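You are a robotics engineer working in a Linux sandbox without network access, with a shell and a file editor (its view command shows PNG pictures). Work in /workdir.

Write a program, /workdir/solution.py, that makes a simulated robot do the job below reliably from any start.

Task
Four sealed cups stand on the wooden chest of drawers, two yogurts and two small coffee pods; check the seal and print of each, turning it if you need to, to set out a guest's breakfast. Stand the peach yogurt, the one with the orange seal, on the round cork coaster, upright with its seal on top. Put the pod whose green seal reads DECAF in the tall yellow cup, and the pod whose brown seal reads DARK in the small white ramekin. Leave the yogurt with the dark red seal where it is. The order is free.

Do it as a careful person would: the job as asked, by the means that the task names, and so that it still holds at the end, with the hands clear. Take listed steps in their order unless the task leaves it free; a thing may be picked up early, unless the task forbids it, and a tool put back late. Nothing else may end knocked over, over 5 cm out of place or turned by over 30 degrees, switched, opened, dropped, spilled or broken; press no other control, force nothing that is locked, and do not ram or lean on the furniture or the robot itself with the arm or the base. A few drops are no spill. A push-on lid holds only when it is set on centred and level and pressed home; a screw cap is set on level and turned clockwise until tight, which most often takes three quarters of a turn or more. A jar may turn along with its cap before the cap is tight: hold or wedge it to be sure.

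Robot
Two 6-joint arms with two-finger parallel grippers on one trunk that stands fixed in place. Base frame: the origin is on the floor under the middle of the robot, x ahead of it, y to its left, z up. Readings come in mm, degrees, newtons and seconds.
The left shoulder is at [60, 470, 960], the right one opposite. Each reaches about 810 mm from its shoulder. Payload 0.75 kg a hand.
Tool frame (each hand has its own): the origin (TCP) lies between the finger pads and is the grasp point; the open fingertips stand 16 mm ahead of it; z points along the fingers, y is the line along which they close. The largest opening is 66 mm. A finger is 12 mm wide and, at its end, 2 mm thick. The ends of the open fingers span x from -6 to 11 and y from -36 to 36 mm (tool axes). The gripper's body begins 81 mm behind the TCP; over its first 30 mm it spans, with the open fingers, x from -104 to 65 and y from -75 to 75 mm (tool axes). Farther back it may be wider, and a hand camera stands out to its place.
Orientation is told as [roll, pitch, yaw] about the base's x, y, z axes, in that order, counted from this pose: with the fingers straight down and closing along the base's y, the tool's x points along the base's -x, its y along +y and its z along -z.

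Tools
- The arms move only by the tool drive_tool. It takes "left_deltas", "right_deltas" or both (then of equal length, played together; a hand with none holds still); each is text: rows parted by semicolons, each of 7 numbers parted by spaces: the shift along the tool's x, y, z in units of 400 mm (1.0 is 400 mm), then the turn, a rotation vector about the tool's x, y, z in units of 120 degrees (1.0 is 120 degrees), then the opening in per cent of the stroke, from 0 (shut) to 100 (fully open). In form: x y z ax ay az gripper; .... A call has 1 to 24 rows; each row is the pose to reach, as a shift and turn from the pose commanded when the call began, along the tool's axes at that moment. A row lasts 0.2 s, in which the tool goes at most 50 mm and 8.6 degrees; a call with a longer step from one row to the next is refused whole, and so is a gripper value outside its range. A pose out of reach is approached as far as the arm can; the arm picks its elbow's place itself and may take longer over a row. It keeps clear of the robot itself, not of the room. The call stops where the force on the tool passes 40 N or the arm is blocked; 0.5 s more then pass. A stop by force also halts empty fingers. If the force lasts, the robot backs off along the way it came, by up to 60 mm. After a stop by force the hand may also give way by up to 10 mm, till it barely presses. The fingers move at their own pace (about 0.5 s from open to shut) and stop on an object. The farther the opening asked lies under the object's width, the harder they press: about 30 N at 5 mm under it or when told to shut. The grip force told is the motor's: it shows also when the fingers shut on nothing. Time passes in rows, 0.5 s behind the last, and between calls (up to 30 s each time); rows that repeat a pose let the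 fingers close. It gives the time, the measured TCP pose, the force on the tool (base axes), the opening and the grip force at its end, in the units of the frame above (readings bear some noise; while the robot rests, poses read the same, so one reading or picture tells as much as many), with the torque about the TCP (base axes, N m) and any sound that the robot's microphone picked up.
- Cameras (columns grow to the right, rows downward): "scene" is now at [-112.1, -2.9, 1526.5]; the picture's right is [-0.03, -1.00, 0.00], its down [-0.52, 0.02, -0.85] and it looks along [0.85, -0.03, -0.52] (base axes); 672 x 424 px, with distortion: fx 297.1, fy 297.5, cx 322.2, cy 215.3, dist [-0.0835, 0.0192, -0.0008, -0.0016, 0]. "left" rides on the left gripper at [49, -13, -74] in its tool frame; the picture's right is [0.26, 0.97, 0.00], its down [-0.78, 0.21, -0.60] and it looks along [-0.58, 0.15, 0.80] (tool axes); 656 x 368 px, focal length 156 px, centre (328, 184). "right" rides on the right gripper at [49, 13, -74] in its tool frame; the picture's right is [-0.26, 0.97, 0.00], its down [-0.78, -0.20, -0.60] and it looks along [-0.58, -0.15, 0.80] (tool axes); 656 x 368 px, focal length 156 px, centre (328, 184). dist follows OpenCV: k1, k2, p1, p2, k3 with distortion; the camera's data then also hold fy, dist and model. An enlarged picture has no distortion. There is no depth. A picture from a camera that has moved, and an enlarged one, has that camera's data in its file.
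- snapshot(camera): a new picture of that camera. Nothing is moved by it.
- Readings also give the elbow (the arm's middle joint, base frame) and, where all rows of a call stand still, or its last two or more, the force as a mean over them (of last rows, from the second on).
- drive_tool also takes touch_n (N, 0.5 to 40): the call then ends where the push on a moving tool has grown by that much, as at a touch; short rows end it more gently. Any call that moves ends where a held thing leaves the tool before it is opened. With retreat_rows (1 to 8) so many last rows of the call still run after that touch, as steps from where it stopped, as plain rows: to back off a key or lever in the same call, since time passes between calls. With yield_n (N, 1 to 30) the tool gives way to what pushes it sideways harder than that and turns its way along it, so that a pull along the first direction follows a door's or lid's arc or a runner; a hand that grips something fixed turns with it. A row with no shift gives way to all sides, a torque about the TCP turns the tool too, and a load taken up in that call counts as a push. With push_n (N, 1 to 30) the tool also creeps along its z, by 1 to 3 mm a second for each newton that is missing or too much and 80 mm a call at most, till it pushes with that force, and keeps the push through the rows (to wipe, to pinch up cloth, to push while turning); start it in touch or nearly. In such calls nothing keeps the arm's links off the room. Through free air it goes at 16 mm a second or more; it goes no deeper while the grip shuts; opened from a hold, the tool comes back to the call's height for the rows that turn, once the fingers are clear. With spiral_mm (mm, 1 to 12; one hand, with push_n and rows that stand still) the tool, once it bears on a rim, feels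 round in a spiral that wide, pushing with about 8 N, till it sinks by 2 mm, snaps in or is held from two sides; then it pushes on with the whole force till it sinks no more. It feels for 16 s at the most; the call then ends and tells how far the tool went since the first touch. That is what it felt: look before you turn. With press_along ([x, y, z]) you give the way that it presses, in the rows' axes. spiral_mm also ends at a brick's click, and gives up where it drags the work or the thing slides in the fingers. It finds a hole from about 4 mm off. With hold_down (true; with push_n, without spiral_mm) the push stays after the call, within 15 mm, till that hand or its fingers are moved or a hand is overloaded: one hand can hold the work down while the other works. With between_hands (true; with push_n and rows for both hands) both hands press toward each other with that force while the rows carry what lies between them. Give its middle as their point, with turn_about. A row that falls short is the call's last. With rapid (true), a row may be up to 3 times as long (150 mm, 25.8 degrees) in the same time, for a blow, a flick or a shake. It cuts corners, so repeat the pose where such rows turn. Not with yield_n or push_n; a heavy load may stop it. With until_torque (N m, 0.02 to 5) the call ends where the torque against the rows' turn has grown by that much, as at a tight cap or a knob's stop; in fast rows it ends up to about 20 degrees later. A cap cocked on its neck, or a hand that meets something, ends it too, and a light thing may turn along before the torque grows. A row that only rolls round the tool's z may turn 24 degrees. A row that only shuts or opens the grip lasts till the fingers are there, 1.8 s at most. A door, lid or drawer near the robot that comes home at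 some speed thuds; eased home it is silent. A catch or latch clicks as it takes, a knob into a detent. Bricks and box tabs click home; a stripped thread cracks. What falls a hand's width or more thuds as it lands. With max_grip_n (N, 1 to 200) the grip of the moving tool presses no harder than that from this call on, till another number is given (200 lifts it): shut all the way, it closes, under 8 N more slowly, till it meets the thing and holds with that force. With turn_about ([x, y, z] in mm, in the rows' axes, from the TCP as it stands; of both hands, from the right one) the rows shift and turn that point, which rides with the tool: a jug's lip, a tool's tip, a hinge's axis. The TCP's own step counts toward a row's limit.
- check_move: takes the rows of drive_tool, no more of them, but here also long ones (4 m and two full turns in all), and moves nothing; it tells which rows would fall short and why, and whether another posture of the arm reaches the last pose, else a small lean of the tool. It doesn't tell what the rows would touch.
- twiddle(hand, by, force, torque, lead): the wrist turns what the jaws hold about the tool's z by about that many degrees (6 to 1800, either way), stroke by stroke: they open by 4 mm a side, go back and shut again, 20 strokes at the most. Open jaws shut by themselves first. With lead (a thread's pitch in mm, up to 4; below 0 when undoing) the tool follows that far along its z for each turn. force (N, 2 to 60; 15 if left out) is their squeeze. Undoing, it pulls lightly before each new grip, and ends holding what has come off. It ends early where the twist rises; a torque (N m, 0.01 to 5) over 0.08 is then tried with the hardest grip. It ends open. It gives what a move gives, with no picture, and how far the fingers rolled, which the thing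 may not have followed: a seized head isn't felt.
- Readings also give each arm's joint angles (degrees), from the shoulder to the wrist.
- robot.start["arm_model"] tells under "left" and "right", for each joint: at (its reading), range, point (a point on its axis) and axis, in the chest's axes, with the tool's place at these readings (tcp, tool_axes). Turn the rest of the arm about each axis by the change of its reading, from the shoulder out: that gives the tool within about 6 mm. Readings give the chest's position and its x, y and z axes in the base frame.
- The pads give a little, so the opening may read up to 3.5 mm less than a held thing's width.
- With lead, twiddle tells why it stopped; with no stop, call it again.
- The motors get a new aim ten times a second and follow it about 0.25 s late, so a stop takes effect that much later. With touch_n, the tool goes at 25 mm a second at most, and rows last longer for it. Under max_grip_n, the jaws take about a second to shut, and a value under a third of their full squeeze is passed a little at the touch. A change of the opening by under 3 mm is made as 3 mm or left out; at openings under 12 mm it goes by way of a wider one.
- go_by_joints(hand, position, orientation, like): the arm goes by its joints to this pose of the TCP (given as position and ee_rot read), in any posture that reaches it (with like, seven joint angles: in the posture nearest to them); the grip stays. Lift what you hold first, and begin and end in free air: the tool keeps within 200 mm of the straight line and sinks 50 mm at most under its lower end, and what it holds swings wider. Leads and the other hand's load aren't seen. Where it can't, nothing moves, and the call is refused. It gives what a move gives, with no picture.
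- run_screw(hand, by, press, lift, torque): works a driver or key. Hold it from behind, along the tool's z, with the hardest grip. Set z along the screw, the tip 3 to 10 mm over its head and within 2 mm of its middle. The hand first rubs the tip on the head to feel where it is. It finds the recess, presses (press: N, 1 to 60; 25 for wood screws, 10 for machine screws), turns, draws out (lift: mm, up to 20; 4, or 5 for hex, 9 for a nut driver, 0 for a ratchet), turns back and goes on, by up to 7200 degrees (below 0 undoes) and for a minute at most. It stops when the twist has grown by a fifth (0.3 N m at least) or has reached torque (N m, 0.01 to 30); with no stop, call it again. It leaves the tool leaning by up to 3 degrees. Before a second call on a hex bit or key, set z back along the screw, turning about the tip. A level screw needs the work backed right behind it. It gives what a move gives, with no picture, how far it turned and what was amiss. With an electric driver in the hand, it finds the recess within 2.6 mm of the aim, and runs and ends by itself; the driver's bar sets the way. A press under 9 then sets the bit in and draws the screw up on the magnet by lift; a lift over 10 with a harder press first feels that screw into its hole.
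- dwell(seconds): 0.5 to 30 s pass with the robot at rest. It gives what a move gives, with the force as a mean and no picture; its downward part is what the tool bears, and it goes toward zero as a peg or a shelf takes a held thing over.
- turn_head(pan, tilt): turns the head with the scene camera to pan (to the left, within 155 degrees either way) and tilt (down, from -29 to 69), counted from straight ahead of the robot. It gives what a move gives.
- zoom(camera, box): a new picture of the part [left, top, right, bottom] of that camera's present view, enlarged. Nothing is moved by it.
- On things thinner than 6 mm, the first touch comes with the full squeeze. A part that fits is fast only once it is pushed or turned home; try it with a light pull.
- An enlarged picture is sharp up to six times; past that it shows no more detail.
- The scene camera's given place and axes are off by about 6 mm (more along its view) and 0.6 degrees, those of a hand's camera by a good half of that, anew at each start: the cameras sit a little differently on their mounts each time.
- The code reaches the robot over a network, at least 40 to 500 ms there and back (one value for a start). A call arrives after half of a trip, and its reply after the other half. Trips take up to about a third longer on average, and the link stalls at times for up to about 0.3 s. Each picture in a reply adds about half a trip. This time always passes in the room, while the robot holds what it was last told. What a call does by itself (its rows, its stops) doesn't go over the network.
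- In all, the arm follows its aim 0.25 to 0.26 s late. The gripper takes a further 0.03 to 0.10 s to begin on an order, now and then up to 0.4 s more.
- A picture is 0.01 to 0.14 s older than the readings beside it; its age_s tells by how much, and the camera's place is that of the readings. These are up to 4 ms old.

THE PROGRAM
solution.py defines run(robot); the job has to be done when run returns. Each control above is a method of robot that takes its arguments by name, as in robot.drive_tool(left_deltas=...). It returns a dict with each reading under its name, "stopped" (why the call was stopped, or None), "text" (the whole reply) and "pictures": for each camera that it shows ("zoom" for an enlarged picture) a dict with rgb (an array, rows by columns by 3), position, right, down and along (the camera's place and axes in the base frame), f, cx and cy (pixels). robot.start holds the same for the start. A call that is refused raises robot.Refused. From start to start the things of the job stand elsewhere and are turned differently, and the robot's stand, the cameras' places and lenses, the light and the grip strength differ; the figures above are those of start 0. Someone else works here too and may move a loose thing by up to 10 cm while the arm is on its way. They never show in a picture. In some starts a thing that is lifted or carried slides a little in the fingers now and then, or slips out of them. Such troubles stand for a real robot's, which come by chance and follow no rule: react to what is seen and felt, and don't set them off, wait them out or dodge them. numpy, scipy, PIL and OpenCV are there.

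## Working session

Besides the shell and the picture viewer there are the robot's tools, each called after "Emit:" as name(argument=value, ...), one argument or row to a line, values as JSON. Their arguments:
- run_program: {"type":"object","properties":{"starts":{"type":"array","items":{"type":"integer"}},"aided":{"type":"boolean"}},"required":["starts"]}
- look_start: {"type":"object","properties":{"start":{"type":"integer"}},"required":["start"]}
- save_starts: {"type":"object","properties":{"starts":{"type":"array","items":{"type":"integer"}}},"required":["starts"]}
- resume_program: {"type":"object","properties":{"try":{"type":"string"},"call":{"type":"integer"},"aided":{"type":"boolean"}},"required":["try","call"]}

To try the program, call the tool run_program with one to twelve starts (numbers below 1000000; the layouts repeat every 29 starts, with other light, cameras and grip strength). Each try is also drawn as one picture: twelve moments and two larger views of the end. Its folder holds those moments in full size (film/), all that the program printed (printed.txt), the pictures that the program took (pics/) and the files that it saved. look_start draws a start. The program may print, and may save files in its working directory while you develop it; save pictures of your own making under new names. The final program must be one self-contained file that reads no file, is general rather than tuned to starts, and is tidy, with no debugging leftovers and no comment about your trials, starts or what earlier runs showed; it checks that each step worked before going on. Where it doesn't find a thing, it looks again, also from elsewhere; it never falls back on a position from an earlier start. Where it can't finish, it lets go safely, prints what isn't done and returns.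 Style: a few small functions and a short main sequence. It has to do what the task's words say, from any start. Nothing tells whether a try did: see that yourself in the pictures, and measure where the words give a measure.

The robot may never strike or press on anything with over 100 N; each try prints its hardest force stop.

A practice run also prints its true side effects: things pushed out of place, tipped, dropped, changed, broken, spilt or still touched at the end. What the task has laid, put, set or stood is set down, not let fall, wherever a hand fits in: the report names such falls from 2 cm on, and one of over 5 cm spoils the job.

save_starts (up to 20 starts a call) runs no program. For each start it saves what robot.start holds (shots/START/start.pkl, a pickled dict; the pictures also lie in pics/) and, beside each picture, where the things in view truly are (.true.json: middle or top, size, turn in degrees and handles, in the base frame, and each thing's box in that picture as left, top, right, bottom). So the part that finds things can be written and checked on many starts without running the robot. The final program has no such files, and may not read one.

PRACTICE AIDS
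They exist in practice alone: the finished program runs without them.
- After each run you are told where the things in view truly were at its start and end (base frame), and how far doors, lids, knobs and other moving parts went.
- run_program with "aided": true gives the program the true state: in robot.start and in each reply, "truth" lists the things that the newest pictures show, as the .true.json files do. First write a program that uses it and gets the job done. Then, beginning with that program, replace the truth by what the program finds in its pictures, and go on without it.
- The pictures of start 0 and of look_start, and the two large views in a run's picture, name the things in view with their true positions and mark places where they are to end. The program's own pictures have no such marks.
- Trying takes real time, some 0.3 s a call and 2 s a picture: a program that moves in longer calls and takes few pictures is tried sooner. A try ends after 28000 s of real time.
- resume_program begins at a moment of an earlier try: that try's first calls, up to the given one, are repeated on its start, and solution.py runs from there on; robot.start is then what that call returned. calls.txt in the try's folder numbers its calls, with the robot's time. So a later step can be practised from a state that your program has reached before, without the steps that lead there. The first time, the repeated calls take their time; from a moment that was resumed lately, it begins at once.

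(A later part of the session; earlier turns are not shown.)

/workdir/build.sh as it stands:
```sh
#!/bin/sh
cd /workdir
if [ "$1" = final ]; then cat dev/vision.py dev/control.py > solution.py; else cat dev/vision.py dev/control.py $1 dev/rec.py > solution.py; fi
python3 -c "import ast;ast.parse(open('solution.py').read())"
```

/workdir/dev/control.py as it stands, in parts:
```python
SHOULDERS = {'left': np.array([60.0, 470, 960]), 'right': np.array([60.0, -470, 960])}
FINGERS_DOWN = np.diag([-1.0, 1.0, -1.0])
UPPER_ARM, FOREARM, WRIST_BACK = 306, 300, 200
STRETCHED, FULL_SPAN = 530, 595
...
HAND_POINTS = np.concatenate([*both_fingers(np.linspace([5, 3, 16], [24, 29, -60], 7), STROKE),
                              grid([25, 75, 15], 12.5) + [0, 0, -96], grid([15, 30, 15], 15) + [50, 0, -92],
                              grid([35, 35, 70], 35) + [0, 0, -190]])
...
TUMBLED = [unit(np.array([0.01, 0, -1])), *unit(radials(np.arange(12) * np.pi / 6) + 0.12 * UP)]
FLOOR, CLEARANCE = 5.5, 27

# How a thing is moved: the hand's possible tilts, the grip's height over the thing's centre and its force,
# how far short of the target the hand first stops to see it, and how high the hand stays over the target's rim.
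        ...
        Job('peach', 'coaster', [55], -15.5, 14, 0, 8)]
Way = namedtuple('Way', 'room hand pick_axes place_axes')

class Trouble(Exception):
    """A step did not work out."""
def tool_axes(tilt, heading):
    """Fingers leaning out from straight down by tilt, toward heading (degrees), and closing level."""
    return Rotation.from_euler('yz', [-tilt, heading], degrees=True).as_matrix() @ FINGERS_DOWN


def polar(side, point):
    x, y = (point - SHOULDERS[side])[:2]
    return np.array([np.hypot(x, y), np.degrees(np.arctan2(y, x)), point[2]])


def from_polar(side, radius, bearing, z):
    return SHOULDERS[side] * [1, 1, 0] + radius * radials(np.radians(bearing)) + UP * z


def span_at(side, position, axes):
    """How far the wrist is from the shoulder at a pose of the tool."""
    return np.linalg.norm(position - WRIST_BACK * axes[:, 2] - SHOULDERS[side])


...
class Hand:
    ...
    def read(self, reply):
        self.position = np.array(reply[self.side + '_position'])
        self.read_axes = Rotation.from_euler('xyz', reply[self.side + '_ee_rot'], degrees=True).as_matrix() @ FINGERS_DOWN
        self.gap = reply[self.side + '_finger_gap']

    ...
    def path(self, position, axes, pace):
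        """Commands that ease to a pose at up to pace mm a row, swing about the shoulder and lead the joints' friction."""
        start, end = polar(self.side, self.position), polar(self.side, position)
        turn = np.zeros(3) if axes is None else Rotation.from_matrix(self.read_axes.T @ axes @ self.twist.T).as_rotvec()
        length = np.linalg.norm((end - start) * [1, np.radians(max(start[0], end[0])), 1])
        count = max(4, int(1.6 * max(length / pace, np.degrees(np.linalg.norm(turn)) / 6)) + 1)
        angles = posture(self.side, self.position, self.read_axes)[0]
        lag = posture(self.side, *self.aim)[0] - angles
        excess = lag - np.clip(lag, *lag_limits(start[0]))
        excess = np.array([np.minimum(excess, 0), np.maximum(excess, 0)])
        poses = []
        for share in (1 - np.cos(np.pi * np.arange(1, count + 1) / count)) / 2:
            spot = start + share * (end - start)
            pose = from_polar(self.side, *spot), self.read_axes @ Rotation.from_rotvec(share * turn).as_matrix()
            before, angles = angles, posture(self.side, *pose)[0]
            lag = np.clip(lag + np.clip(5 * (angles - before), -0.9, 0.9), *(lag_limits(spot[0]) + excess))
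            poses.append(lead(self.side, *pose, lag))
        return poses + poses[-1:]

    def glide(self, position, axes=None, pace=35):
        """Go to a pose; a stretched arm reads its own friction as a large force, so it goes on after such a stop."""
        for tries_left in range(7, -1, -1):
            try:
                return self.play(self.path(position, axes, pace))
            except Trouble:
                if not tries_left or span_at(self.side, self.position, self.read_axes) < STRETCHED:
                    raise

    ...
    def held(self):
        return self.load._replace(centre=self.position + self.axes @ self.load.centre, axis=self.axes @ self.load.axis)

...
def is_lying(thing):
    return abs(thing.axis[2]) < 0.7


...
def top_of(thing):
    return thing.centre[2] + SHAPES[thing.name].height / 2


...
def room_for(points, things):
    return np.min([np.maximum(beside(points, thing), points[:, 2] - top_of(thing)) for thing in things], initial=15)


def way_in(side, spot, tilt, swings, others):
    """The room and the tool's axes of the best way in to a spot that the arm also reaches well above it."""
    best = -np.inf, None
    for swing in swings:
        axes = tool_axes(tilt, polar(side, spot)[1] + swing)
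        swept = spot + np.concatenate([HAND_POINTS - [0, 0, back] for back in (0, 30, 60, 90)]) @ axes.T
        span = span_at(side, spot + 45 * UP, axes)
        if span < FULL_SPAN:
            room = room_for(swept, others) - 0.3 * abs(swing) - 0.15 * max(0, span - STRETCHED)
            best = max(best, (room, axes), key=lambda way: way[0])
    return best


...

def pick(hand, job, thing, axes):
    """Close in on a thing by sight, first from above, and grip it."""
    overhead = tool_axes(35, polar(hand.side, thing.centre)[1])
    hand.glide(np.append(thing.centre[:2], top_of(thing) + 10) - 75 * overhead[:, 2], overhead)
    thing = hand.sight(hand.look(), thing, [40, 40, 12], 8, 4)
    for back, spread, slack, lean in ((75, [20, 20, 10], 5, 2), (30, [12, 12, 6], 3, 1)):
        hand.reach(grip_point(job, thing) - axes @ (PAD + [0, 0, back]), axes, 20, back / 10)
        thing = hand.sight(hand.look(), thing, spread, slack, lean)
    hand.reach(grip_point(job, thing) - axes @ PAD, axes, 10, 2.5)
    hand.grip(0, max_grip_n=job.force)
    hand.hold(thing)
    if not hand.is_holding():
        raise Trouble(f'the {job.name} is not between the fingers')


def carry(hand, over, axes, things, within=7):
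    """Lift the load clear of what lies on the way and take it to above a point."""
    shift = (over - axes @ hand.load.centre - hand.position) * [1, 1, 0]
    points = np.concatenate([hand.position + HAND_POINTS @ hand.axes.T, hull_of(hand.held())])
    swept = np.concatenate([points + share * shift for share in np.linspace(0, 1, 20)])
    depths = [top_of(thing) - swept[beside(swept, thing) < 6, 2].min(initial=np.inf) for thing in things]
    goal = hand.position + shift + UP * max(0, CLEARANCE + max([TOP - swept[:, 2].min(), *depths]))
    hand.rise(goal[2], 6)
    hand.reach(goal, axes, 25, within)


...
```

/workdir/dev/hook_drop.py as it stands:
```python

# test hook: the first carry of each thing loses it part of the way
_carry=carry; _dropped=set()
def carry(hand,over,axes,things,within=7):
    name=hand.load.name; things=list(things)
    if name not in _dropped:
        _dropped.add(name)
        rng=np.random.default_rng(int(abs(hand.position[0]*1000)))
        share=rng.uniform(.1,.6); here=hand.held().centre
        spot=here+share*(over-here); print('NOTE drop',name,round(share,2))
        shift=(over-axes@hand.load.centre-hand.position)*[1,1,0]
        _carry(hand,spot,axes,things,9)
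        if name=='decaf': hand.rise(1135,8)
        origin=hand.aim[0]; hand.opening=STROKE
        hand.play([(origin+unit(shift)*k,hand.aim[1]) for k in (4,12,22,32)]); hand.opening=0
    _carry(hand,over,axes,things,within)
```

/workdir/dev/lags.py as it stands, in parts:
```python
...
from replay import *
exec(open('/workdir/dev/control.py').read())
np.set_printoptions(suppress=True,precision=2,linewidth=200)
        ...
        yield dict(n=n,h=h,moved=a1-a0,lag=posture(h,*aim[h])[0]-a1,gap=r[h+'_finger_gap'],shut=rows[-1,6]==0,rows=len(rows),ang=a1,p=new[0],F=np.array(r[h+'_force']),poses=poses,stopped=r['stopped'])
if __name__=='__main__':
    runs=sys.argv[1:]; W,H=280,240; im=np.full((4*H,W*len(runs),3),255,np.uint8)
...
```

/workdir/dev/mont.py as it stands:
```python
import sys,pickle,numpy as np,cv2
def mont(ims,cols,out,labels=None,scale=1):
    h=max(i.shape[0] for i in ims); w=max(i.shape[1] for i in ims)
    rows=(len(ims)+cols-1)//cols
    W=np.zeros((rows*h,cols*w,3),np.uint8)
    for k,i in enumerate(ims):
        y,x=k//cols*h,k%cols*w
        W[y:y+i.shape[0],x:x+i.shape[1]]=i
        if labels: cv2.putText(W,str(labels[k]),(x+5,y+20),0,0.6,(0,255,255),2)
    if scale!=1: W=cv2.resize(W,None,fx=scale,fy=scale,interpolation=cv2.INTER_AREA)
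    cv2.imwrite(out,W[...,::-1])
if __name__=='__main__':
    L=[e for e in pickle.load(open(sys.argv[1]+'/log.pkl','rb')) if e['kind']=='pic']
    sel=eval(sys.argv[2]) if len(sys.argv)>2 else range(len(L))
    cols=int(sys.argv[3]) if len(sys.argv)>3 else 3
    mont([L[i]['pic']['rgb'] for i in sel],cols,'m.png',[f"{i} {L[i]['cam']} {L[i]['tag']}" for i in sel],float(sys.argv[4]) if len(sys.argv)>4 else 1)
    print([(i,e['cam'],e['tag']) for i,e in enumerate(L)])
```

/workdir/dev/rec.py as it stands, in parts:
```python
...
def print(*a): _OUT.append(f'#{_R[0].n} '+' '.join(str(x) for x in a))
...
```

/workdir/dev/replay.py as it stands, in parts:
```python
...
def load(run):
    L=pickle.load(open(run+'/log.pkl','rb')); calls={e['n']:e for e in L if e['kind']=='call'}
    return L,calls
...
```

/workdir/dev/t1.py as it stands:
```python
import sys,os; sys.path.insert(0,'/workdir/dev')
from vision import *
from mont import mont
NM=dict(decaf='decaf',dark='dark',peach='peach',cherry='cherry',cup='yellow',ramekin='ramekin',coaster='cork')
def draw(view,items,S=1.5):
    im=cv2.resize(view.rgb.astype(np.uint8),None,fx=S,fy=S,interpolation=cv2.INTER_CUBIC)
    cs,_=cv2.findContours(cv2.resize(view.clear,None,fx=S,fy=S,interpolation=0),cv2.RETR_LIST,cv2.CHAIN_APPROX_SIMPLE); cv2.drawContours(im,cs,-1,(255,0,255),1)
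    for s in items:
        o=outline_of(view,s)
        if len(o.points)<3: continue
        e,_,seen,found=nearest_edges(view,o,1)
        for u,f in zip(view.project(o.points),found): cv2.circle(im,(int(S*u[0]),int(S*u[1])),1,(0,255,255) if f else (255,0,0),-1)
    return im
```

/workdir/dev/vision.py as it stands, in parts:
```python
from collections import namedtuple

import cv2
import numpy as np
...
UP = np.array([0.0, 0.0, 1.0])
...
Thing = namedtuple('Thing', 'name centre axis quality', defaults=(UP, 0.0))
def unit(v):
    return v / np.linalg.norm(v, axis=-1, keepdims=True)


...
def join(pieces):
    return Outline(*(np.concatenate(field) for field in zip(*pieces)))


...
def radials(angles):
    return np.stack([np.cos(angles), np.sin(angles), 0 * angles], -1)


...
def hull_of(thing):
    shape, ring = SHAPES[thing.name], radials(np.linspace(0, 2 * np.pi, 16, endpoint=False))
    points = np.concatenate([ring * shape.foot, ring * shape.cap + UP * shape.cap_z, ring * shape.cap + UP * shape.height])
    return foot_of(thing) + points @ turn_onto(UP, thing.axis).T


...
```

```bash
cd /workdir; for s in 1064 1066; do echo == $s; sed -n '/NOTE drop decaf/,/PLAN dark/p' runs/014_start$s/out.txt | cut -c1-190; done; for s in 1063 1065; do echo == $s;  grep -E "SURVEY|PLAN|T decaf|T dark|grip" runs/014_start$s/out.txt | cut -c1-190 | head -44; done
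```

```text
== 1064
#17 NOTE drop decaf 0.35
#18         T decaf [355.0, 286.0, 1056.0] 1
#18      glide l [ 350.  284. 1065.] miss [-2.  -2.8 -2.2] gap 40.6
#19         T decaf [405.0, 219.0, 1057.0] 4
#19      glide l [ 401.  221. 1065.] miss [-0.8  1.3 -2.5] gap 40.6
#20         T decaf [405.0, 218.0, 1128.0] 5
#20      glide l [ 402.  220. 1135.] miss [ 0.4 -0.7 -3.4] gap 40.6
#21 NOTE drive_tool   ['heard: thud']
#21         T cork [377.0, 179.0, 1004.0] 1
#21         T decaf [439.0, 237.0, 1020.0] 84
#22      glide l [ 497.  101. 1147.] miss [-1.5  2.5  0.1] gap 12.1
#22 TROUBLE place the decaf has left the fingers
#23   grip 66 gap 65.9
#24      glide l [ 466.  126. 1173.] miss [-0.3 -0.6 -1.4] gap 65.9
#25      glide l [ 216.  361. 1160.] miss [0.6 0.  1.8] gap 65.9
#29 SURVEY dark(348,-164)0.98 peac(354,79)0.87 cher(496,-103)0.92 cup(519,75)0.85 rame(373,-27)0.94 coas(370,177)1.00 deca(431,235)0.97AX[0.8 0.6 0. ]
#29 PLAN decaf left [[-44.0, -56.0], [-44.0, -41.0]]
#30      glide l [ 394.  258. 1113.] miss [-3.7 -3.9 -2.3] gap 65.9
#31   see decaf [ 435.8  242.  1021.6] moved [5.3 7.2 0.6] lean 6.5 q 0.96
#31       twist [-2.1  1.   1.8] [ 435.8  242.  1021.6]
#32      glide l [ 405.  289. 1083.] miss [-1.7 -1.5 -0.4] gap 65.9
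#33   see decaf [ 439.7  239.1 1019.1] moved [ 3.9 -2.9 -2.5] lean 0.5 q 0.98
#33       twist [-2.1  1.   1.8] [ 439.7  239.1 1019.1]
#34      glide l [ 426.  260. 1048.] miss [ 0.5 -0.6  1.1] gap 65.9
#35   see decaf [ 439.6  236.7 1019.2] moved [-0.1 -2.4  0.2] lean 1.6 q 0.95
#35       twist [-2.1  1.   1.8] [ 439.6  236.7 1019.2]
#36      glide l [ 437.  240. 1026.] miss [-1.4  0.8 -1. ] gap 65.9
#37   grip 0 gap 43.3
#38         T decaf [442.0, 236.0, 1133.0] 83
#38      glide l [ 439.  238. 1139.] miss [-1.4 -0.2 -1. ] gap 43.3
#39         T decaf [503.0, 98.0, 1130.0] 84
#39      glide l [ 501.  101. 1139.] miss [-0.9  1.   0.8] gap 43.3
#40   held decaf [ 503.3   97.5 1129.5] moved [ 0.7 -1.5  0.1] lean 0.4 q 0.69
#40   see cup [ 522.5   76.7 1040.9] moved [-5.7 -0.5 -0.1] lean 2.9 q 0.84
#40       twist [-1.3 -1.6  1. ] [ 524.6   72.3 1042.5]
#41         T decaf [526.0, 69.0, 1131.0] 83
#41      glide l [ 524.   73. 1141.] miss [-0.6  2.   2.6] gap 43.3
#42   held decaf [ 525.9   68.9 1129.5] moved [ 0.7 -1.4 -0. ] lean 0.9 q 0.69
#42   see cup [ 524.1   73.3 1042.2] moved [-0.5  1.  -0.3] lean 1.5 q 0.77
#42       twist [-0.2 -1.3 -0. ] [ 522.    71.8 1042.2]
#43         T decaf [522.0, 69.0, 1134.0] 81
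#43      glide l [ 521.   73. 1141.] miss [ 0.9  0.9 -1.2] gap 43.3
#44         T decaf [522.0, 71.0, 1094.0] 81
#44      glide l [ 521.   73. 1102.] miss [-0.1 -0.1 -0.2] gap 43.3
#45         T decaf [521.0, 73.0, 1076.0] 82
#45   grip 51.1 gap 51.1
#46      glide l [ 521.   74. 1137.] miss [-2.1  0.4  1.4] gap 51.1
#47      glide l [ 216.  361. 1160.] miss [ 1.  -0.7  1.1] gap 65.9
#51 SURVEY dark(348,-164)0.98 peac(354,78)0.87 cher(496,-103)0.92 cup(517,75)0.74 rame(373,-27)0.95 coas(370,177)1.00
#55 SURVEY dark(348,-164)0.98 peac(354,79)0.83 cher(496,-103)0.92 cup(518,72)0.65 rame(373,-27)0.95 coas(370,177)1.00
#55 PLAN dark right [[-35.0, 47.0], [-35.0, 55.0]]
== 1066
#16 NOTE drop decaf 0.44
#17         T decaf [351.0, 312.0, 1055.0] 0
#17      glide l [ 346.  313. 1061.] miss [-1.  -3.2 -1.1] gap 41.0
#18         T decaf [410.0, 222.0, 1057.0] 1
#18      glide l [ 406.  227. 1061.] miss [-0.7  0.1 -2.8] gap 41.0
#19         T decaf [408.0, 220.0, 1131.0] 1
#19      glide l [ 406.  227. 1135.] miss [ 1.2  1.4 -3.3] gap 41.0
#20 NOTE drive_tool   ['heard: thud']
#20         T cork [373.0, 172.0, 1004.0] 1
#20         T decaf [453.0, 216.0, 1020.0] 84
#21      glide l [ 479.  117. 1148.] miss [0.4 2.6 1.4] gap 27.0
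#21 TROUBLE place the decaf has left the fingers
#22   grip 66 gap 65.7
#23      glide l [ 449.  140. 1177.] miss [ 1.4 -1.7 -1.9] gap 65.7
#24      glide l [ 216.  361. 1160.] miss [ 1.2 -0.7 -2.7] gap 65.7
#28 SURVEY dark(355,-151)0.98 peac(357,82)0.85 cher(493,-94)0.90 cup(507,87)0.74 rame(366,-55)0.97 coas(370,173)1.00 deca(447,215)0.97AX[0.2 1.  0.1]
#28 PLAN decaf left [[-41.0, -10.0], [-41.0, -41.0]]
#29      glide l [ 411.  239. 1113.] miss [-5.2 -7.4 -2.8] gap 65.7
#30   see decaf [ 448.8  223.6 1020.6] moved [ 2.   8.6 -0.4] lean 0.8 q 0.91
#30       twist [-0.6 -0.5  0.4] [ 448.8  223.6 1020.6]
#31      glide l [ 397.  233. 1085.] miss [0.5 1.3 0.1] gap 65.7
#32   see decaf [ 451.5  223.2 1019.1] moved [ 2.7 -0.3 -1.5] lean 1.1 q 0.97
#32       twist [-0.6 -0.5  0.4] [ 451.5  223.2 1019.1]
#33      glide l [ 428.  227. 1049.] miss [-0.3 -0.5  3.6] gap 65.7
#34      glide l [ 428.  227. 1049.] miss [-1.  -0.7  0.9] gap 65.7
#35   see decaf [ 453.8  221.4 1017. ] moved [ 2.3 -1.8 -2.2] lean 0.1 q 0.98
#35       twist [-0.6 -0.5  0.4] [ 453.8  221.4 1017. ]
#36      glide l [ 450.  222. 1024.] miss [-0.9 -1.3 -2. ] gap 65.7
#37      glide l [ 450.  222. 1024.] miss [-1.4  0.9 -0.8] gap 65.7
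#38         T decaf [452.0, 214.0, 1020.0] 84
#38   grip 0 gap 42.9
#39         T decaf [453.0, 215.0, 1133.0] 84
#39      glide l [ 450.  219. 1135.] miss [-0.3 -0.7 -0.9] gap 42.9
#40         T decaf [486.0, 112.0, 1132.0] 84
#40      glide l [ 485.  116. 1135.] miss [-0.3 -1.8  1. ] gap 42.9
#41   held decaf [ 488.4  114.4 1126.8] moved [ 1.2 -1.5 -0.7] lean 0.5 q 0.71
#41   see cup [ 513.4   91.  1039. ] moved [-0.1 -0.3  0.3] lean 2.3 q 0.79
#41       twist [ 0.3 -2.5 -0.4] [ 514.6   87.4 1040.4]
#42         T decaf [514.0, 81.0, 1135.0] 83
#42      glide l [ 512.   89. 1137.] miss [-0.4  1.7 -0.8] gap 42.9
#43   held decaf [ 516.2   84.2 1130.7] moved [ 1.2 -1.5 -0.1] lean 0.6 q 0.68
#43   see cup [ 513.8   88.4 1039.7] moved [-0.9  1.1 -0.7] lean 1.7 q 0.84
#43       twist [ 0.4 -4.2 -0.5] [ 515.8   86.3 1039.8]
#44         T decaf [516.0, 81.0, 1134.0] 82
#44      glide l [ 514.   88. 1138.] miss [-1.   1.2  0.9] gap 42.9
#45         T decaf [516.0, 84.0, 1100.0] 82
#45      glide l [ 514.   88. 1100.] miss [-1.  -2.4 -3. ] gap 42.9
#46         T decaf [514.0, 81.0, 1095.0] 82
#46      glide l [ 514.   88. 1100.] miss [0.8 1.3 1.8] gap 42.9
#47         T decaf [510.0, 82.0, 1077.0] 87
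#47         T yellow [511.0, 84.0, 1043.0] 1
#47   grip 50.6 gap 50.9
#48         T decaf [506.0, 78.0, 1077.0] 88
#48         T yellow [507.0, 80.0, 1043.0] 1
#48      glide l [ 513.   87. 1131.] miss [-2.2  0.9  0.6] gap 50.9
#49      glide l [ 216.  361. 1160.] miss [ 1.9  0.1 -0.4] gap 65.7
#53 SURVEY dark(355,-152)0.98 peac(357,82)0.82 cher(493,-94)0.82 cup(501,81)0.67 rame(366,-55)0.97 coas(370,173)0.96
#57 SURVEY dark(355,-151)0.98 peac(357,82)0.83 cher(493,-94)0.78 cup(501,84)0.67 rame(366,-55)0.97 coas(370,173)0.98
#57 PLAN dark right [[-35.0, 47.0], [-35.0, 54.0]]
== 1063
#8 SURVEY deca(357,256)0.98 dark(340,-137)0.97 peac(361,75)0.74 cher(500,-105)0.90 cup(509,60)0.84 rame(382,-22)0.90 coas(374,176)1.00
#8 PLAN decaf left [[-55.0, -36.0], [-56.0, -42.0]]
#16         T decaf [357.0, 262.0, 1022.0] 0
#16   grip 0 gap 41.5
#17         T decaf [357.0, 263.0, 1057.0] 0
#18         T decaf [367.0, 239.0, 1059.0] 2
#19         T decaf [368.0, 242.0, 1121.0] 2
#20         T decaf [367.0, 243.0, 1021.0] 0
#28 SURVEY deca(369,239)0.98 dark(340,-137)0.98 peac(361,75)0.78 cher(499,-105)0.90 cup(509,63)0.82 rame(383,-22)0.90 coas(374,170)1.00
#28 PLAN decaf left [[-55.0, -37.0], [-56.0, -42.0]]
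#37   grip 0 gap 41.5
#38         T decaf [364.0, 241.0, 1137.0] 0
#39         T decaf [479.0, 87.0, 1133.0] 1
#41         T decaf [507.0, 63.0, 1135.0] 3
#43         T decaf [508.0, 66.0, 1139.0] 2
#44         T decaf [508.0, 66.0, 1136.0] 2
#45         T decaf [510.0, 65.0, 1087.0] 2
#46         T decaf [505.0, 70.0, 1026.0] 1
#46   grip 49.0 gap 49.5
#52 SURVEY dark(340,-137)0.97 peac(361,75)0.76 cher(499,-105)0.92 cup(508,61)0.85 rame(382,-22)0.91 coas(374,170)1.00
#56 SURVEY dark(340,-137)0.98 peac(361,75)0.81 cher(499,-105)0.90 cup(508,62)0.86 rame(383,-22)0.90 coas(374,170)0.98
#56 PLAN dark right [[-35.0, 50.0], [-35.0, 54.0]]
#65   grip 0 gap 40.8
#66         T dark [343.0, -134.0, 1052.0] 1
#67         T dark [358.0, -89.0, 1049.0] 0
#68         T dark [346.0, -123.0, 1020.0] 84
#71   grip 66 gap 65.6
#77 SURVEY peac(361,75)0.72 cher(499,-105)0.92 cup(509,62)0.83 rame(382,-22)0.90 coas(374,170)1.00 dark(343,-126)0.84AX[-0.3 -1.   0.1]
#77 PLAN dark right [[-35.0, 72.0], [-35.0, 54.0]]
#85         T dark [343.0, -123.0, 1020.0] 84
#85   grip 0 gap 39.1
#86         T dark [345.0, -123.0, 1091.0] 84
#87         T dark [379.0, -17.0, 1091.0] 87
#89         T dark [380.0, -16.0, 1094.0] 87
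#90         T dark [381.0, -18.0, 1097.0] 88
#92         T dark [384.0, -21.0, 1098.0] 88
#93         T dark [382.0, -20.0, 1050.0] 88
#94         T dark [383.0, -18.0, 1043.0] 88
#95         T dark [382.0, -19.0, 1045.0] 88
#96         T dark [387.0, -12.0, 1026.0] 85
#96   grip 44.7 gap 44.9
#103 SURVEY peac(361,75)0.79 cher(499,-105)0.91 cup(508,61)0.83 rame(383,-22)0.92 coas(374,170)0.98
#107 SURVEY peac(361,75)0.77 cher(499,-105)0.90 cup(508,62)0.82 rame(383,-22)0.92 coas(374,170)1.00
#107 PLAN peach left [[-55.0, -43.0], [-55.0, -44.0]]
== 1065
#8 SURVEY deca(340,305)1.00 dark(341,-175)0.98 peac(354,81)0.73 cher(493,-98)0.89 cup(514,76)0.85 rame(363,-61)0.98 coas(353,197)1.00
#8 PLAN decaf left [[-55.0, -31.0], [-56.0, -41.0]]
#17   grip 0 gap 41.5
#18         T decaf [343.0, 303.0, 1055.0] 1
#19         T decaf [372.0, 257.0, 1061.0] 2
#20         T decaf [372.0, 257.0, 1113.0] 3
#21         T decaf [409.0, 329.0, 1020.0] 84
#29 SURVEY dark(341,-175)0.97 peac(354,81)0.80 cher(493,-98)0.90 cup(514,76)0.80 rame(363,-61)0.98 coas(351,193)1.00 deca(401,328)0.97AX[0.5 0.9 0. ]
#29 PLAN decaf left [[-45.0, -30.0], [-53.0, -41.0]]
#38   grip 0 gap 42.8
#39         T decaf [408.0, 323.0, 1135.0] 85
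#40         T decaf [500.0, 103.0, 1132.0] 87
#42         T decaf [518.0, 67.0, 1135.0] 85
#44         T decaf [522.0, 70.0, 1134.0] 85
#45         T decaf [523.0, 74.0, 1099.0] 85
#46         T decaf [519.0, 75.0, 1077.0] 87
#46   grip 49.8 gap 50.0
#52 SURVEY dark(341,-175)0.98 peac(354,81)0.82 cher(493,-98)0.90 cup(513,76)0.69 rame(363,-61)0.96 coas(351,193)1.00
#56 SURVEY dark(341,-175)0.96 peac(354,81)0.77 cher(493,-98)0.91 cup(513,77)0.67 rame(363,-61)0.98 coas(351,193)0.98
#56 PLAN dark right [[-35.0, 46.0], [-35.0, 54.0]]
#66   grip 0 gap 39.8
#67         T dark [348.0, -179.0, 1050.0] 0
#68         T dark [356.0, -132.0, 1054.0] 3
#69         T dark [361.0, -132.0, 1021.0] 0
#72   grip 66 gap 66.0
#78 SURVEY dark(355,-129)0.98 peac(354,82)0.77 cher(493,-98)0.90 cup(514,77)0.67 rame(363,-60)0.98 coas(351,193)1.00
#78 PLAN dark right [[-35.0, 59.0], [-35.0, 54.0]]
#88   grip 0 gap 41.8
#89         T dark [361.0, -133.0, 1092.0] 0
#90         T dark [367.0, -63.0, 1089.0] 1
#92         T dark [373.0, -59.0, 1089.0] 1
#94         T dark [371.0, -58.0, 1089.0] 1
#95         T dark [373.0, -60.0, 1032.0] 1
#96         T dark [373.0, -60.0, 1026.0] 1
#96   grip 49.0 gap 48.6
#103 SURVEY dark(373,-59)0.82 peac(354,81)0.77 cher(493,-98)0.90 cup(513,76)0.71 rame(363,-60)0.99 coas(351,193)0.96
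#107 SURVEY dark(373,-59)0.80 peac(354,81)0.77 cher(493,-98)0.90 cup(513,76)0.70 rame(363,-60)0.99 coas(351,193)0.98
#107 PLAN peach left [[-55.0, -33.0], [-55.0, -44.0]]
#116   grip 0 gap 57.8
#128   grip 66 gap 66.0
#136 SURVEY dark(373,-59)0.80 peac(355,219)0.90 cher(493,-98)0.90 cup(513,77)0.63 rame(363,-60)0.99 coas(348,207)0.97
#140 SURVEY dark(373,-59)0.81 peac(355,219)0.91 cher(493,-98)0.90 cup(513,77)0.67 rame(363,-60)0.99 coas(348,207)0.94
```

View /workdir/runs/014_start1064/film.png

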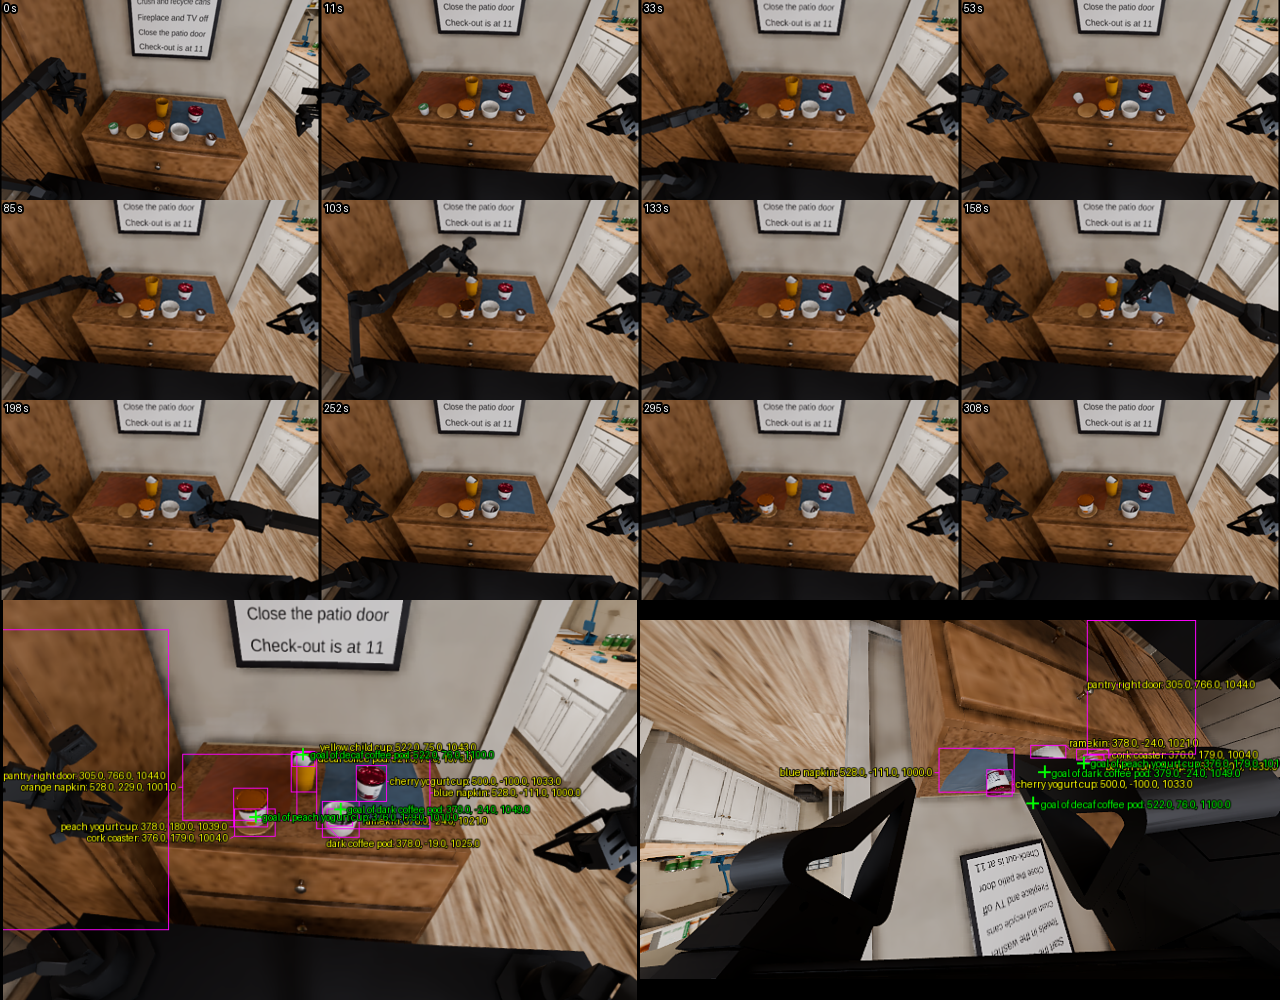

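```bash
cd /workdir && python3 - <<'E'
import pickle,numpy as np
s=pickle.load(open('shots/0/start.pkl','rb'))
for side in ('left','right'):
    m=s['arm_model'][side]
    print(side, m if not isinstance(m,dict) else {k:v for k,v in m.items()})
E
sed -n '/PLAN peach/,$p' runs/014_start1065/out.txt | cut -c1-170;  sed -n '/PLAN peach/,/SURVEY/p' runs/012_start11/out.txt | cut -c1-170
```

```text
left {'at': [14.19, -0.76, 0.0, 72.17, 0.03, 109.36, 14.14], 'range': [[-175.0, 175.0], [-104.0, 70.0], [0.0, 0.0], [2.0, 178.0], [-175.0, 175.0], [-105.0, 126.0], [-175.0, 175.0]], 'point': [[60.0, 470.0, -48.0], [60.0, 470.0, 0.0], [60.0, 470.0, 0.0], [113.9, 456.4, 300.8], [297.7, 409.9, 364.5], [389.5, 386.7, 396.4], [388.2, 387.0, 291.7]], 'axis': [[0.0, 0.0, -1.0], [0.2451, 0.9695, 0.0], [0.0, 0.0, 0.0], [0.2451, 0.9695, 0.0], [-0.9189, 0.2323, -0.3189], [0.2453, 0.9695, -0.0005], [0.013, -0.0027, 0.9999]], 'slides': [False, False, False, False, False, False, False], 'tcp': [387.0, 387.2, 196.7], 'tool_axes': [[-0.9999, 0.0001, 0.0122], [0.0002, 1.0, 0.0027], [-0.0122, 0.0027, -0.9999]]}
right {'at': [-0.02, -19.31, 0.0, 90.75, 0.1, 108.87, -0.07], 'range': [[-175.0, 175.0], [-104.0, 70.0], [0.0, 0.0], [2.0, 178.0], [-175.0, 175.0], [-105.0, 126.0], [-175.0, 175.0]], 'point': [[60.0, -470.0, -48.1], [60.0, -470.0, 0.0], [60.0, -470.0, 0.0], [17.0, -470.0, 302.8], [206.6, -470.0, 366.5], [301.4, -470.1, 398.3], [300.8, -469.9, 293.6]], 'axis': [[0.0, 0.0, 1.0], [0.0003, 1.0, 0.0], [0.0, 0.0, 0.0], [0.0003, 1.0, 0.0], [0.948, -0.0003, 0.3184], [-0.0002, 1.0, 0.0016], [-0.0054, 0.0016, -1.0]], 'slides': [False, False, False, False, False, False, False], 'tcp': [300.4, -469.8, 198.6], 'tool_axes': [[-1.0, -0.0007, 0.0046], [-0.0007, 1.0, 0.0016], [-0.0046, 0.0016, -1.0]]}
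#107 PLAN peach left [[-55.0, -33.0], [-55.0, -44.0]]
#108      glide l [ 328.  116. 1136.] miss [-1.5  0.4 -2.5] gap 66.0
#109   see peach [ 351.2   66.3 1039.5] moved [ -2.9 -15.2   7.1] lean 3.2 q 0.84
#109       twist [ 3.4  1.1 -3.6] [ 356.6   67.3 1040.4]
#110      glide l [ 301.  104. 1074.] miss [-0.4  1.4  0. ] gap 66.0
#111   see peach [ 340.8   51.8 1046.6] moved [-15.9 -15.6   6.2] lean 1.8 q 0.85
#111       twist [ 2.5  1.9 -2.3] [ 340.9   52.6 1045.1]
#112      glide l [ 316.   69. 1053.] miss [-0.3  2.2 -0.8] gap 66.0
#113   see peach [ 342.2   53.2 1042.9] moved [ 1.3  0.5 -2.3] lean 0.3 q 0.77
#113       twist [ 2.4  2.1 -2.1] [ 342.2   53.2 1042.8]
#114      glide l [ 338.   56. 1034.] miss [-3.5 -0.7 -1.9] gap 66.0
#115      glide l [ 338.   56. 1034.] miss [-1.3 -0.3  0.9] gap 66.0
#116         T peach [360.0, 78.0, 1033.0] 0
#116   grip 0 gap 57.8
#116 NOTE drop peach 0.17
#117         T peach [358.0, 77.0, 1047.0] 1
#117      glide l [ 338.   56. 1049.] miss [0.5 0.3 1.9] gap 57.5
#118         T peach [359.0, 97.0, 1051.0] 1
#118      glide l [ 338.   76. 1049.] miss [-0.  -1.1 -1.1] gap 57.5
#119         T peach [356.0, 128.0, 1034.0] 1
#119         T cork [358.0, 202.0, 1003.0] 1
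#120         T peach [357.0, 129.0, 1048.0] 1
#120      glide l [ 336.  108. 1066.] miss [-2.9 -2.1 -0.4] gap 65.6
#121         T peach [350.0, 185.0, 1046.0] 3
#121      glide l [ 336.  168. 1066.] miss [ 0.3 -1.2  1.8] gap 65.6
#122   held peach [ 338.7  167.9 1054.3] moved [ -0.5   1.6 -19.8] lean 2.3 q 0.87
#122   see coaster [ 348.1  185.6 1014.3] moved [ 8.8 20.5  0.9] lean 2.5 q 1.00
#122       twist [ 3.5  3.7 -3.6] [ 345.9  185.4 1013.7]
#123         T peach [351.0, 188.0, 1072.0] 3
#123      glide l [ 336.  170. 1088.] miss [-2.3 -4.3 -2.2] gap 65.6
#124         T peach [357.0, 205.0, 1069.0] 1
#124      glide l [ 342.  189. 1088.] miss [-1.  -2.5  1.3] gap 65.6
#125   held peach [ 346.5  189.7 1077.5] moved [-0.5  1.7  0. ] lean 0.3 q 0.81
#125   see coaster [ 345.7  189.4 1012.2] moved [-0.2  4.1 -1.6] lean 2.0 q 0.82
#125       twist [ 4.6  4.3 -5.2] [ 343.5  188.  1012.2]
#126         T peach [354.0, 207.0, 1066.0] 1
#126      glide l [ 340.  192. 1087.] miss [ 0.  -1.   2.7] gap 65.6
#127         T peach [356.0, 209.0, 1040.0] 2
#127      glide l [ 340.  192. 1058.] miss [ 0.3 -0.5  0.9] gap 65.6
#128   grip 66 gap 66.0
#129         T peach [358.0, 213.0, 1039.0] 0
#129         T cork [357.0, 204.0, 1003.0] 0
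#129      glide l [ 340.  192. 1040.] miss [-2.  -2.4 -1.4] gap 66.0
#130         T peach [356.0, 216.0, 1039.0] 0
#130         T cork [355.0, 206.0, 1003.0] 0
#130      glide l [ 298.  235. 1060.] miss [-0.4  0.2  1.5] gap 66.0
#131      glide l [ 298.  234. 1140.] miss [ 1.5  0.3 -2.9] gap 66.0
#132      glide l [ 216.  361. 1160.] miss [ 1.9  1.  -3. ] gap 66.0
#136 SURVEY dark(373,-59)0.80 peac(355,219)0.90 cher(493,-98)0.90 cup(513,77)0.63 rame(363,-60)0.99 coas(348,207)0.97
#140 SURVEY dark(373,-59)0.81 peac(355,219)0.91 cher(493,-98)0.90 cup(513,77)0.67 rame(363,-60)0.99 coas(348,207)0.94
#65 PLAN peach left [[-55.0, -32.0], [-55.0, -45.0]]
#66      glide l [ 343.  106. 1136.] miss [0.4 0.1 0.7] gap 65.8
#67   see peach [ 388.9   70.9 1026.4] moved [19.  -0.8 -6. ] lean 2.9 q 0.88
#67       twist [ 4.6 -2.1 -4.1] [ 393.8   68.5 1029.4]
#68      glide l [ 337.  104. 1063.] miss [-0.2 -0.4 -1.5] gap 65.8
#69   see peach [ 388.1   54.5 1042.2] moved [ -5.7 -14.   12.8] lean 1.7 q 0.88
#69       twist [ 4.5 -0.4 -3.9] [ 387.6   54.9 1040.1]
#70      glide l [ 362.   71. 1048.] miss [-1.   1.   0.3] gap 65.8
#71   see peach [ 385.4   57.4 1038.5] moved [-2.2  2.5 -1.6] lean 0.6 q 0.74
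#71       twist [ 4.5  0.2 -3.8] [ 385.3   57.4 1038.3]
#72      glide l [ 381.   60. 1029.] miss [-1.3  1.5 -1.2] gap 65.8
#73   grip 0 gap 57.8
#74         T peach [386.0, 72.0, 1065.0] 0
#74      glide l [ 382.   58. 1064.] miss [-1.3 -0.5  0.8] gap 57.8
#75         T peach [374.0, 174.0, 1077.0] 3
#75      glide l [ 370.  162. 1064.] miss [-0.2 -1.1 -2. ] gap 57.8
#76   held peach [ 371.6  162.1 1072.6] moved [-0.7  1.4 -0.7] lean 1.2 q 0.94
#76   see coaster [374.7 169.7 999.2] moved [ 2.6 10.2 -9.7] lean 0.1 q 0.94
#76       twist [ 4.6  0.2 -3.9] [374.6 169.6 999.2]
#77         T peach [376.0, 186.0, 1075.0] 2
#77      glide l [ 372.  172. 1066.] miss [-0.7 -3.   2. ] gap 57.8
#78   held peach [ 374.5  174.  1070.6] moved [-0.8  1.4  0. ] lean 0.2 q 0.95
#78   see coaster [372.9 170.7 997.8] moved [-1.7  1.1 -1.4] lean 0.2 q 0.91
#78       twist [ 4.7  0.2 -4.1] [372.7 170.6 997.8]
#79         T peach [374.0, 185.0, 1075.0] 3
#79      glide l [ 371.  173. 1064.] miss [-0.5 -0.8  0.2] gap 57.8
#80         T peach [376.0, 184.0, 1040.0] 2
#80      glide l [ 371.  173. 1026.] miss [-0.8  1.4 -2.5] gap 57.8
#81   grip 66 gap 66.0
#82      glide l [ 329.  214. 1045.] miss [1.  0.4 0.4] gap 66.0
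#83      glide l [ 328.  214. 1140.] miss [ 0.3 -0.3 -2.3] gap 66.0
#84      glide l [ 216.  361. 1160.] miss [ 0.3 -0.3 -1.9] gap 66.0
#88 SURVEY dark(366,-53)0.77 peac(366,181)0.86 cher(483,-97)0.70 cup(556,34)0.77 rame(358,-53)0.96 coas(358,175)0.78
```

```bash
cd /workdir && cp dev/control.py dev/control_v4.py && python3 - <<'E'
s=open('dev/control.py').read()
def rep(a,b):
    global s
    assert s.count(a)==1,(s.count(a),a)
    s=s.replace(a,b)
rep('''def span_at(''','''def wrist_turn(bearing, axes):
    """The tool's turn from fingers down and facing out along bearing, as a rotation vector in degrees."""
    return Rotation.from_matrix(tool_axes(0, bearing).T @ axes).as_rotvec(degrees=True)


def span_at(''')
rep('''        turn = np.zeros(3) if axes is None else Rotation.from_matrix(self.read_axes.T @ axes @ self.twist.T).as_rotvec()
''','''        bent = wrist_turn(start[1], self.read_axes)
        turn = wrist_turn(end[1], axes @ self.twist.T) - bent
''')
rep("np.degrees(np.linalg.norm(turn)) / 6)) + 1)","(np.linalg.norm(turn) + abs(end[1] - start[1])) / 6)) + 1)")
rep('''            pose = from_polar(self.side, *spot), self.read_axes @ Rotation.from_rotvec(share * turn).as_matrix()
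''','''            wrist = Rotation.from_rotvec(bent + share * turn, degrees=True).as_matrix()
            pose = from_polar(self.side, *spot), tool_axes(0, spot[1]) @ wrist
''')
rep('''        for tries_left in range(7, -1, -1):
''','''        axes = self.axes if axes is None else axes
        for tries_left in range(7, -1, -1):
''')
a=s.index('def way_in('); b=s.index('def pick(')
s=s[:a]+'''def way_in(side, spot, tilt, swing, others):
    """The worth of a way in to a spot, by its room, its swing and the arm's stretch, and the tool's axes on it."""
    axes = tool_axes(tilt, polar(side, spot)[1] + swing)
    swept = spot + np.concatenate([HAND_POINTS - [0, 0, back] for back in (0, 30, 60, 90)]) @ axes.T
    room, span = room_for(swept, others), span_at(side, spot + 45 * UP, axes)
    if room < -15 or span > FULL_SPAN:
        return -np.inf, axes
    return room - 0.3 * abs(swing) * min(1, tilt / 35) - 0.15 * max(0, span - STRETCHED), axes


def approaches(thing, bearing, tilt):
    """The tilts and swings at which a thing may be taken; a lying one is taken square to its axis."""
    if not is_lying(thing):
        return [(min(tilt, 55), swing) for swing in SWINGS]
    along = np.degrees(np.arctan2(thing.axis[1], thing.axis[0])) - bearing
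    swings = np.clip((along + np.arange(0, 360, 90)) % 360 - 180, -160, 160)
    return [(tilt, swing) for tilt in (0, 15, 30, 45) for swing in swings if tilt == 0 or abs(swing) < 70]


def grip_point(job, thing):
    return thing.centre + UP * job.grip_height * thing.axis[2] ** 2


def plan(hands, things, job):
    """The hand and its axes for taking a thing and for putting it down upright, with the most room among the others."""
    thing, target = things[job.name], things[job.target]
    others = [other for other in things.values() if other.name != job.name]
    outsiders = [other for other in others if other.name != job.target]
    grip = grip_point(job, thing) + 4 * UP
    drop = np.append(target.centre[:2], max(top_of(target) + job.over_rim, grip[2] + FLOOR))
    ways = []
    for hand, tilt in product(hands, job.tilts):
        radius, bearing, _ = polar(hand.side, grip)
        there, place_axes = max((way_in(hand.side, drop, tilt, swing, outsiders) for swing in SWINGS), key=lambda way: way[0])
        for approach in approaches(thing, bearing, tilt):
            here, pick_axes = way_in(hand.side, grip, *approach, others)
            lean = np.degrees(np.arccos(min(1, abs(place_axes[2] @ pick_axes.T @ thing.axis))))
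            worth = min(here, there) + 0.01 * here - 0.07 * tilt - 0.005 * radius - 0.5 * max(0, lean - 15)
            ways.append(Way(worth, hand, pick_axes, place_axes))
    best = max(ways, key=lambda way: way.worth)
    if best.worth == -np.inf:
        raise Trouble(f'there is no clear way to take the {job.name} to the {job.target}')
    return best[1:]


'''+s[b:]
rep("Way = namedtuple('Way', 'room hand","Way = namedtuple('Way', 'worth hand")
rep("FLOOR, CLEARANCE = 5.5, 27\n","FLOOR, CLEARANCE = 5.5, 27\nSWINGS = range(-40, 41, 10)\n")
rep('''    points = np.concatenate([hand.position + HAND_POINTS @ hand.axes.T, hull_of(hand.held())])
''','''    points = np.concatenate([hull_of(hand.held()), *(hand.position + HAND_POINTS @ frame.T for frame in (hand.axes, axes))])
''')
open('dev/control.py','w').write(s)
v=open('dev/vision.py').read()
v=v.replace("from collections import namedtuple\n","from collections import namedtuple\nfrom itertools import product\n")
open('dev/vision.py','w').write(v)
E
cat > dev/evalplan.py <<'E'
import sys,json,glob,time; sys.path.insert(0,'/workdir/dev')
from vision import *
from t1 import NM
def module(f):
    g=dict(globals()); exec(open(f).read(),g); return g
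new,old=module('/workdir/dev/control.py'),module('/workdir/dev/control_v4.py')
class H:
    def __init__(s,side): s.side=side
hands=[H('left'),H('right')]
def things_of(s):
    T={}
    for f in glob.glob(f'/workdir/shots/{s}/pics/*.true.json'):
        for t in json.load(open(f))['things']:
            for k,v in NM.items():
                if t['name'].startswith(v): T[k]=Thing(k,np.array(t.get('centre') or t['middle'],float))
    return T
def show(g,T,j):
    try: r=g['plan'](hands,T,j)
    except g['Trouble']: return 'NONE'
    th=T[j.name]; lean=np.degrees(np.arccos(np.clip(r[2][2]@r[1].T@th.axis,-1,1)))
    e=[Rotation.from_matrix(a@g['FINGERS_DOWN']).as_euler('xyz',degrees=True) for a in r[1:]]
    b=[g['polar'](r[0].side,T[n].centre)[1] for n in (j.name,j.target)]
    return f"{r[0].side[0]} {-e[0][1]:.0f}/{(e[0][2]-b[0]+180)%360-180:.0f} {-e[1][1]:.0f}/{e[1][2]-b[1]:.0f} l{lean:.0f}".replace('-0 ','0 ').replace('-0/','0/')
if __name__=='__main__':
  for s in range(29):
    T=things_of(s); row=[]
    for jn,jo in zip(new['JOBS'],old['JOBS']):
        a,b=show(new,T,jn),show(old,T,jo); row.append(a+('' if a==b else f' (was {b})'))
        T.pop(jn.name)
    print(s,' | '.join(row))
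  for s in (0,24):
    for j,ps in ((0,((440,237),(400,330),(520,180))),(1,((345,-125),(420,-180)))):
      for p in ps:
        T=things_of(s); job=new['JOBS'][j]; row=[]
        for a in range(0,360,45):
            T[job.name]=Thing(job.name,np.array([*p,1020.]),unit(radials(np.radians(a))+.11*UP)); row.append(show(new,T,job))
        print(s,job.name,p,' | '.join(row))
E
time python3 dev/evalplan.py
```

```text
0 l 55/0 59/0 l4 | r 35/0 35/0 l0 | l 55/10 55/0 l0
1 l 53/0 53/0 l0 | r 44/0 44/0 l0 | l 55/0 55/0 l0
2 l 55/0 56/0 l1 | r 35/0 35/0 l0 | l 55/20 55/0 l0
3 l 50/0 50/0 l0 | r 35/0 35/0 l0 | l 55/0 55/0 l0
4 l 55/0 68/0 l13 | r 35/0 35/0 l0 | l 55/10 55/0 l0
5 l 55/0 62/0 l7 | r 35/0 35/0 l0 | l 55/0 55/0 l0
6 l 55/0 65/0 l10 | r 35/0 35/0 l0 | l 55/10 55/0 l0
7 l 55/0 59/0 l4 | r 35/0 35/0 l0 | l 55/10 55/0 l0
8 l 55/0 68/0 l13 | r 35/0 35/0 l0 | l 55/10 55/0 l0
9 l 53/0 53/0 l0 | r 35/0 35/0 l0 | l 55/10 55/0 l0
10 l 55/0 68/0 l13 | r 35/0 35/0 l0 | l 55/20 55/0 l0
11 l 55/0 68/0 l13 | r 35/0 35/0 l0 | l 55/20 55/0 l0
12 l 47/0 47/0 l0 | r 35/0 35/0 l0 | l 55/10 55/0 l0
13 l 55/0 56/0 l1 | r 35/0 35/0 l0 | l 55/0 55/0 l0
14 l 55/0 56/0 l1 | r 35/0 35/0 l0 | l 55/10 55/0 l0
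15 l 41/0 41/0 l0 | r 53/0 53/0 l0 | l 55/0 55/0 l0
16 l 55/0 59/0 l4 | r 35/0 35/0 l0 | l 55/10 55/0 l0
17 l 55/0 59/0 l4 | r 35/0 35/0 l0 | l 55/10 55/0 l0
18 l 55/0 68/0 l13 | r 35/0 35/0 l0 | l 55/10 55/0 l0
19 l 55/0 56/0 l1 | r 38/0 38/0 l0 | l 55/10 55/0 l0
20 l 55/0 59/0 l4 | r 35/0 35/0 l0 | l 55/10 55/0 l0
21 l 55/0 59/0 l4 | r 35/0 35/0 l0 | l 55/20 55/0 l0
22 l 55/0 56/0 l1 | r 35/0 35/0 l0 | l 55/10 55/0 l0
23 l 55/0 68/0 l13 | r 35/0 35/0 l0 | l 55/0 55/0 l0
24 l 55/0 68/0 l13 | r 35/0 35/0 l0 | l 55/10 55/0 l0
25 l 55/0 68/0 l13 | r 35/0 35/0 l0 | l 55/10 55/0 l0
26 l 55/0 68/0 l13 | r 35/0 35/0 l0 | l 55/30 55/0 l0
27 l 55/0 59/0 l4 | r 35/0 35/0 l0 | l 55/10 55/0 l0
28 l 55/0 68/0 l13 | r 35/0 35/0 l0 | l 55/10 55/0 l0
0 decaf (440, 237) l 0/32 68/0 l16 | l 0/77 68/0 l16 | l 0/122 68/0 l16 | l 0/160 68/0 l17 | l 0/-148 68/0 l16 | l 0/-103 68/0 l16 | l 0/-58 68/0 l16 | l 0/-13 68/0 l16
0 decaf (400, 330) l 0/22 68/0 l16 | l 0/67 68/0 l16 | l 0/112 68/0 l16 | l 0/157 68/0 l16 | l 0/-158 68/0 l16 | l 0/-113 68/0 l16 | l 0/-68 68/0 l16 | l 0/-23 68/0 l16
0 decaf (520, 180) l 15/32 68/0 l31 | l 30/-13 53/0 l84 | l 45/32 41/0 l84 | l 15/-13 68/0 l137 | l 15/32 68/0 l137 | l 30/-13 53/0 l84 | l 30/-58 68/0 l46 | l 15/-13 68/0 l31
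0 dark (345, -125) r 0/-50 68/0 l16 | r 0/-5 68/0 l16 | r 0/40 68/0 l16 | r 0/85 68/0 l16 | r 0/-50 68/0 l152 | r 0/-5 68/0 l152 | r 0/40 68/0 l152 | r 0/85 68/0 l152
0 dark (420, -180) r 0/-39 68/0 l16 | r 0/6 68/0 l16 | r 0/51 68/0 l16 | r 0/-84 68/0 l152 | r 0/141 68/0 l16 | r 0/6 68/0 l152 | r 0/51 68/0 l152 | r 0/-84 68/0 l16
24 decaf (440, 237) l 0/32 68/0 l16 | l 0/77 68/0 l16 | l 0/122 68/0 l16 | l 0/160 68/0 l17 | l 0/-148 68/0 l16 | l 0/-103 68/0 l16 | l 0/-58 68/0 l16 | l 0/-13 68/0 l16
24 decaf (400, 330) l 0/22 68/0 l16 | l 0/67 68/0 l16 | l 0/112 68/0 l16 | l 0/157 68/0 l16 | l 0/-158 68/0 l16 | l 0/-113 68/0 l16 | l 0/-68 68/0 l16 | l 0/-23 68/0 l16
24 decaf (520, 180) l 15/32 68/0 l31 | l 45/-13 68/0 l84 | l 30/-58 68/0 l122 | l 15/-13 68/0 l137 | l 15/32 68/0 l137 | l 45/-13 68/0 l84 | l 30/-58 68/0 l46 | l 15/-13 68/0 l31
24 dark (345, -125) r 0/-50 68/0 l16 | r 0/-5 68/0 l16 | r 0/40 68/0 l16 | r 0/85 68/0 l16 | r 0/130 68/0 l16 | r 0/160 68/0 l21 | r 0/-140 68/0 l16 | r 0/-95 68/0 l16
24 dark (420, -180) r 0/-39 68/0 l16 | r 0/6 68/0 l16 | r 0/51 68/0 l16 | r 0/96 68/0 l16 | r 0/141 68/0 l16 | r 0/-160 68/0 l21 | r 0/-129 68/0 l16 | r 0/-84 68/0 l16
real	0m57.397s
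user	0m56.312s
sys	0m0.192s
```

```bash
cd /workdir && ./build.sh dev/hook_drop.py
```

```text
(no output)
```

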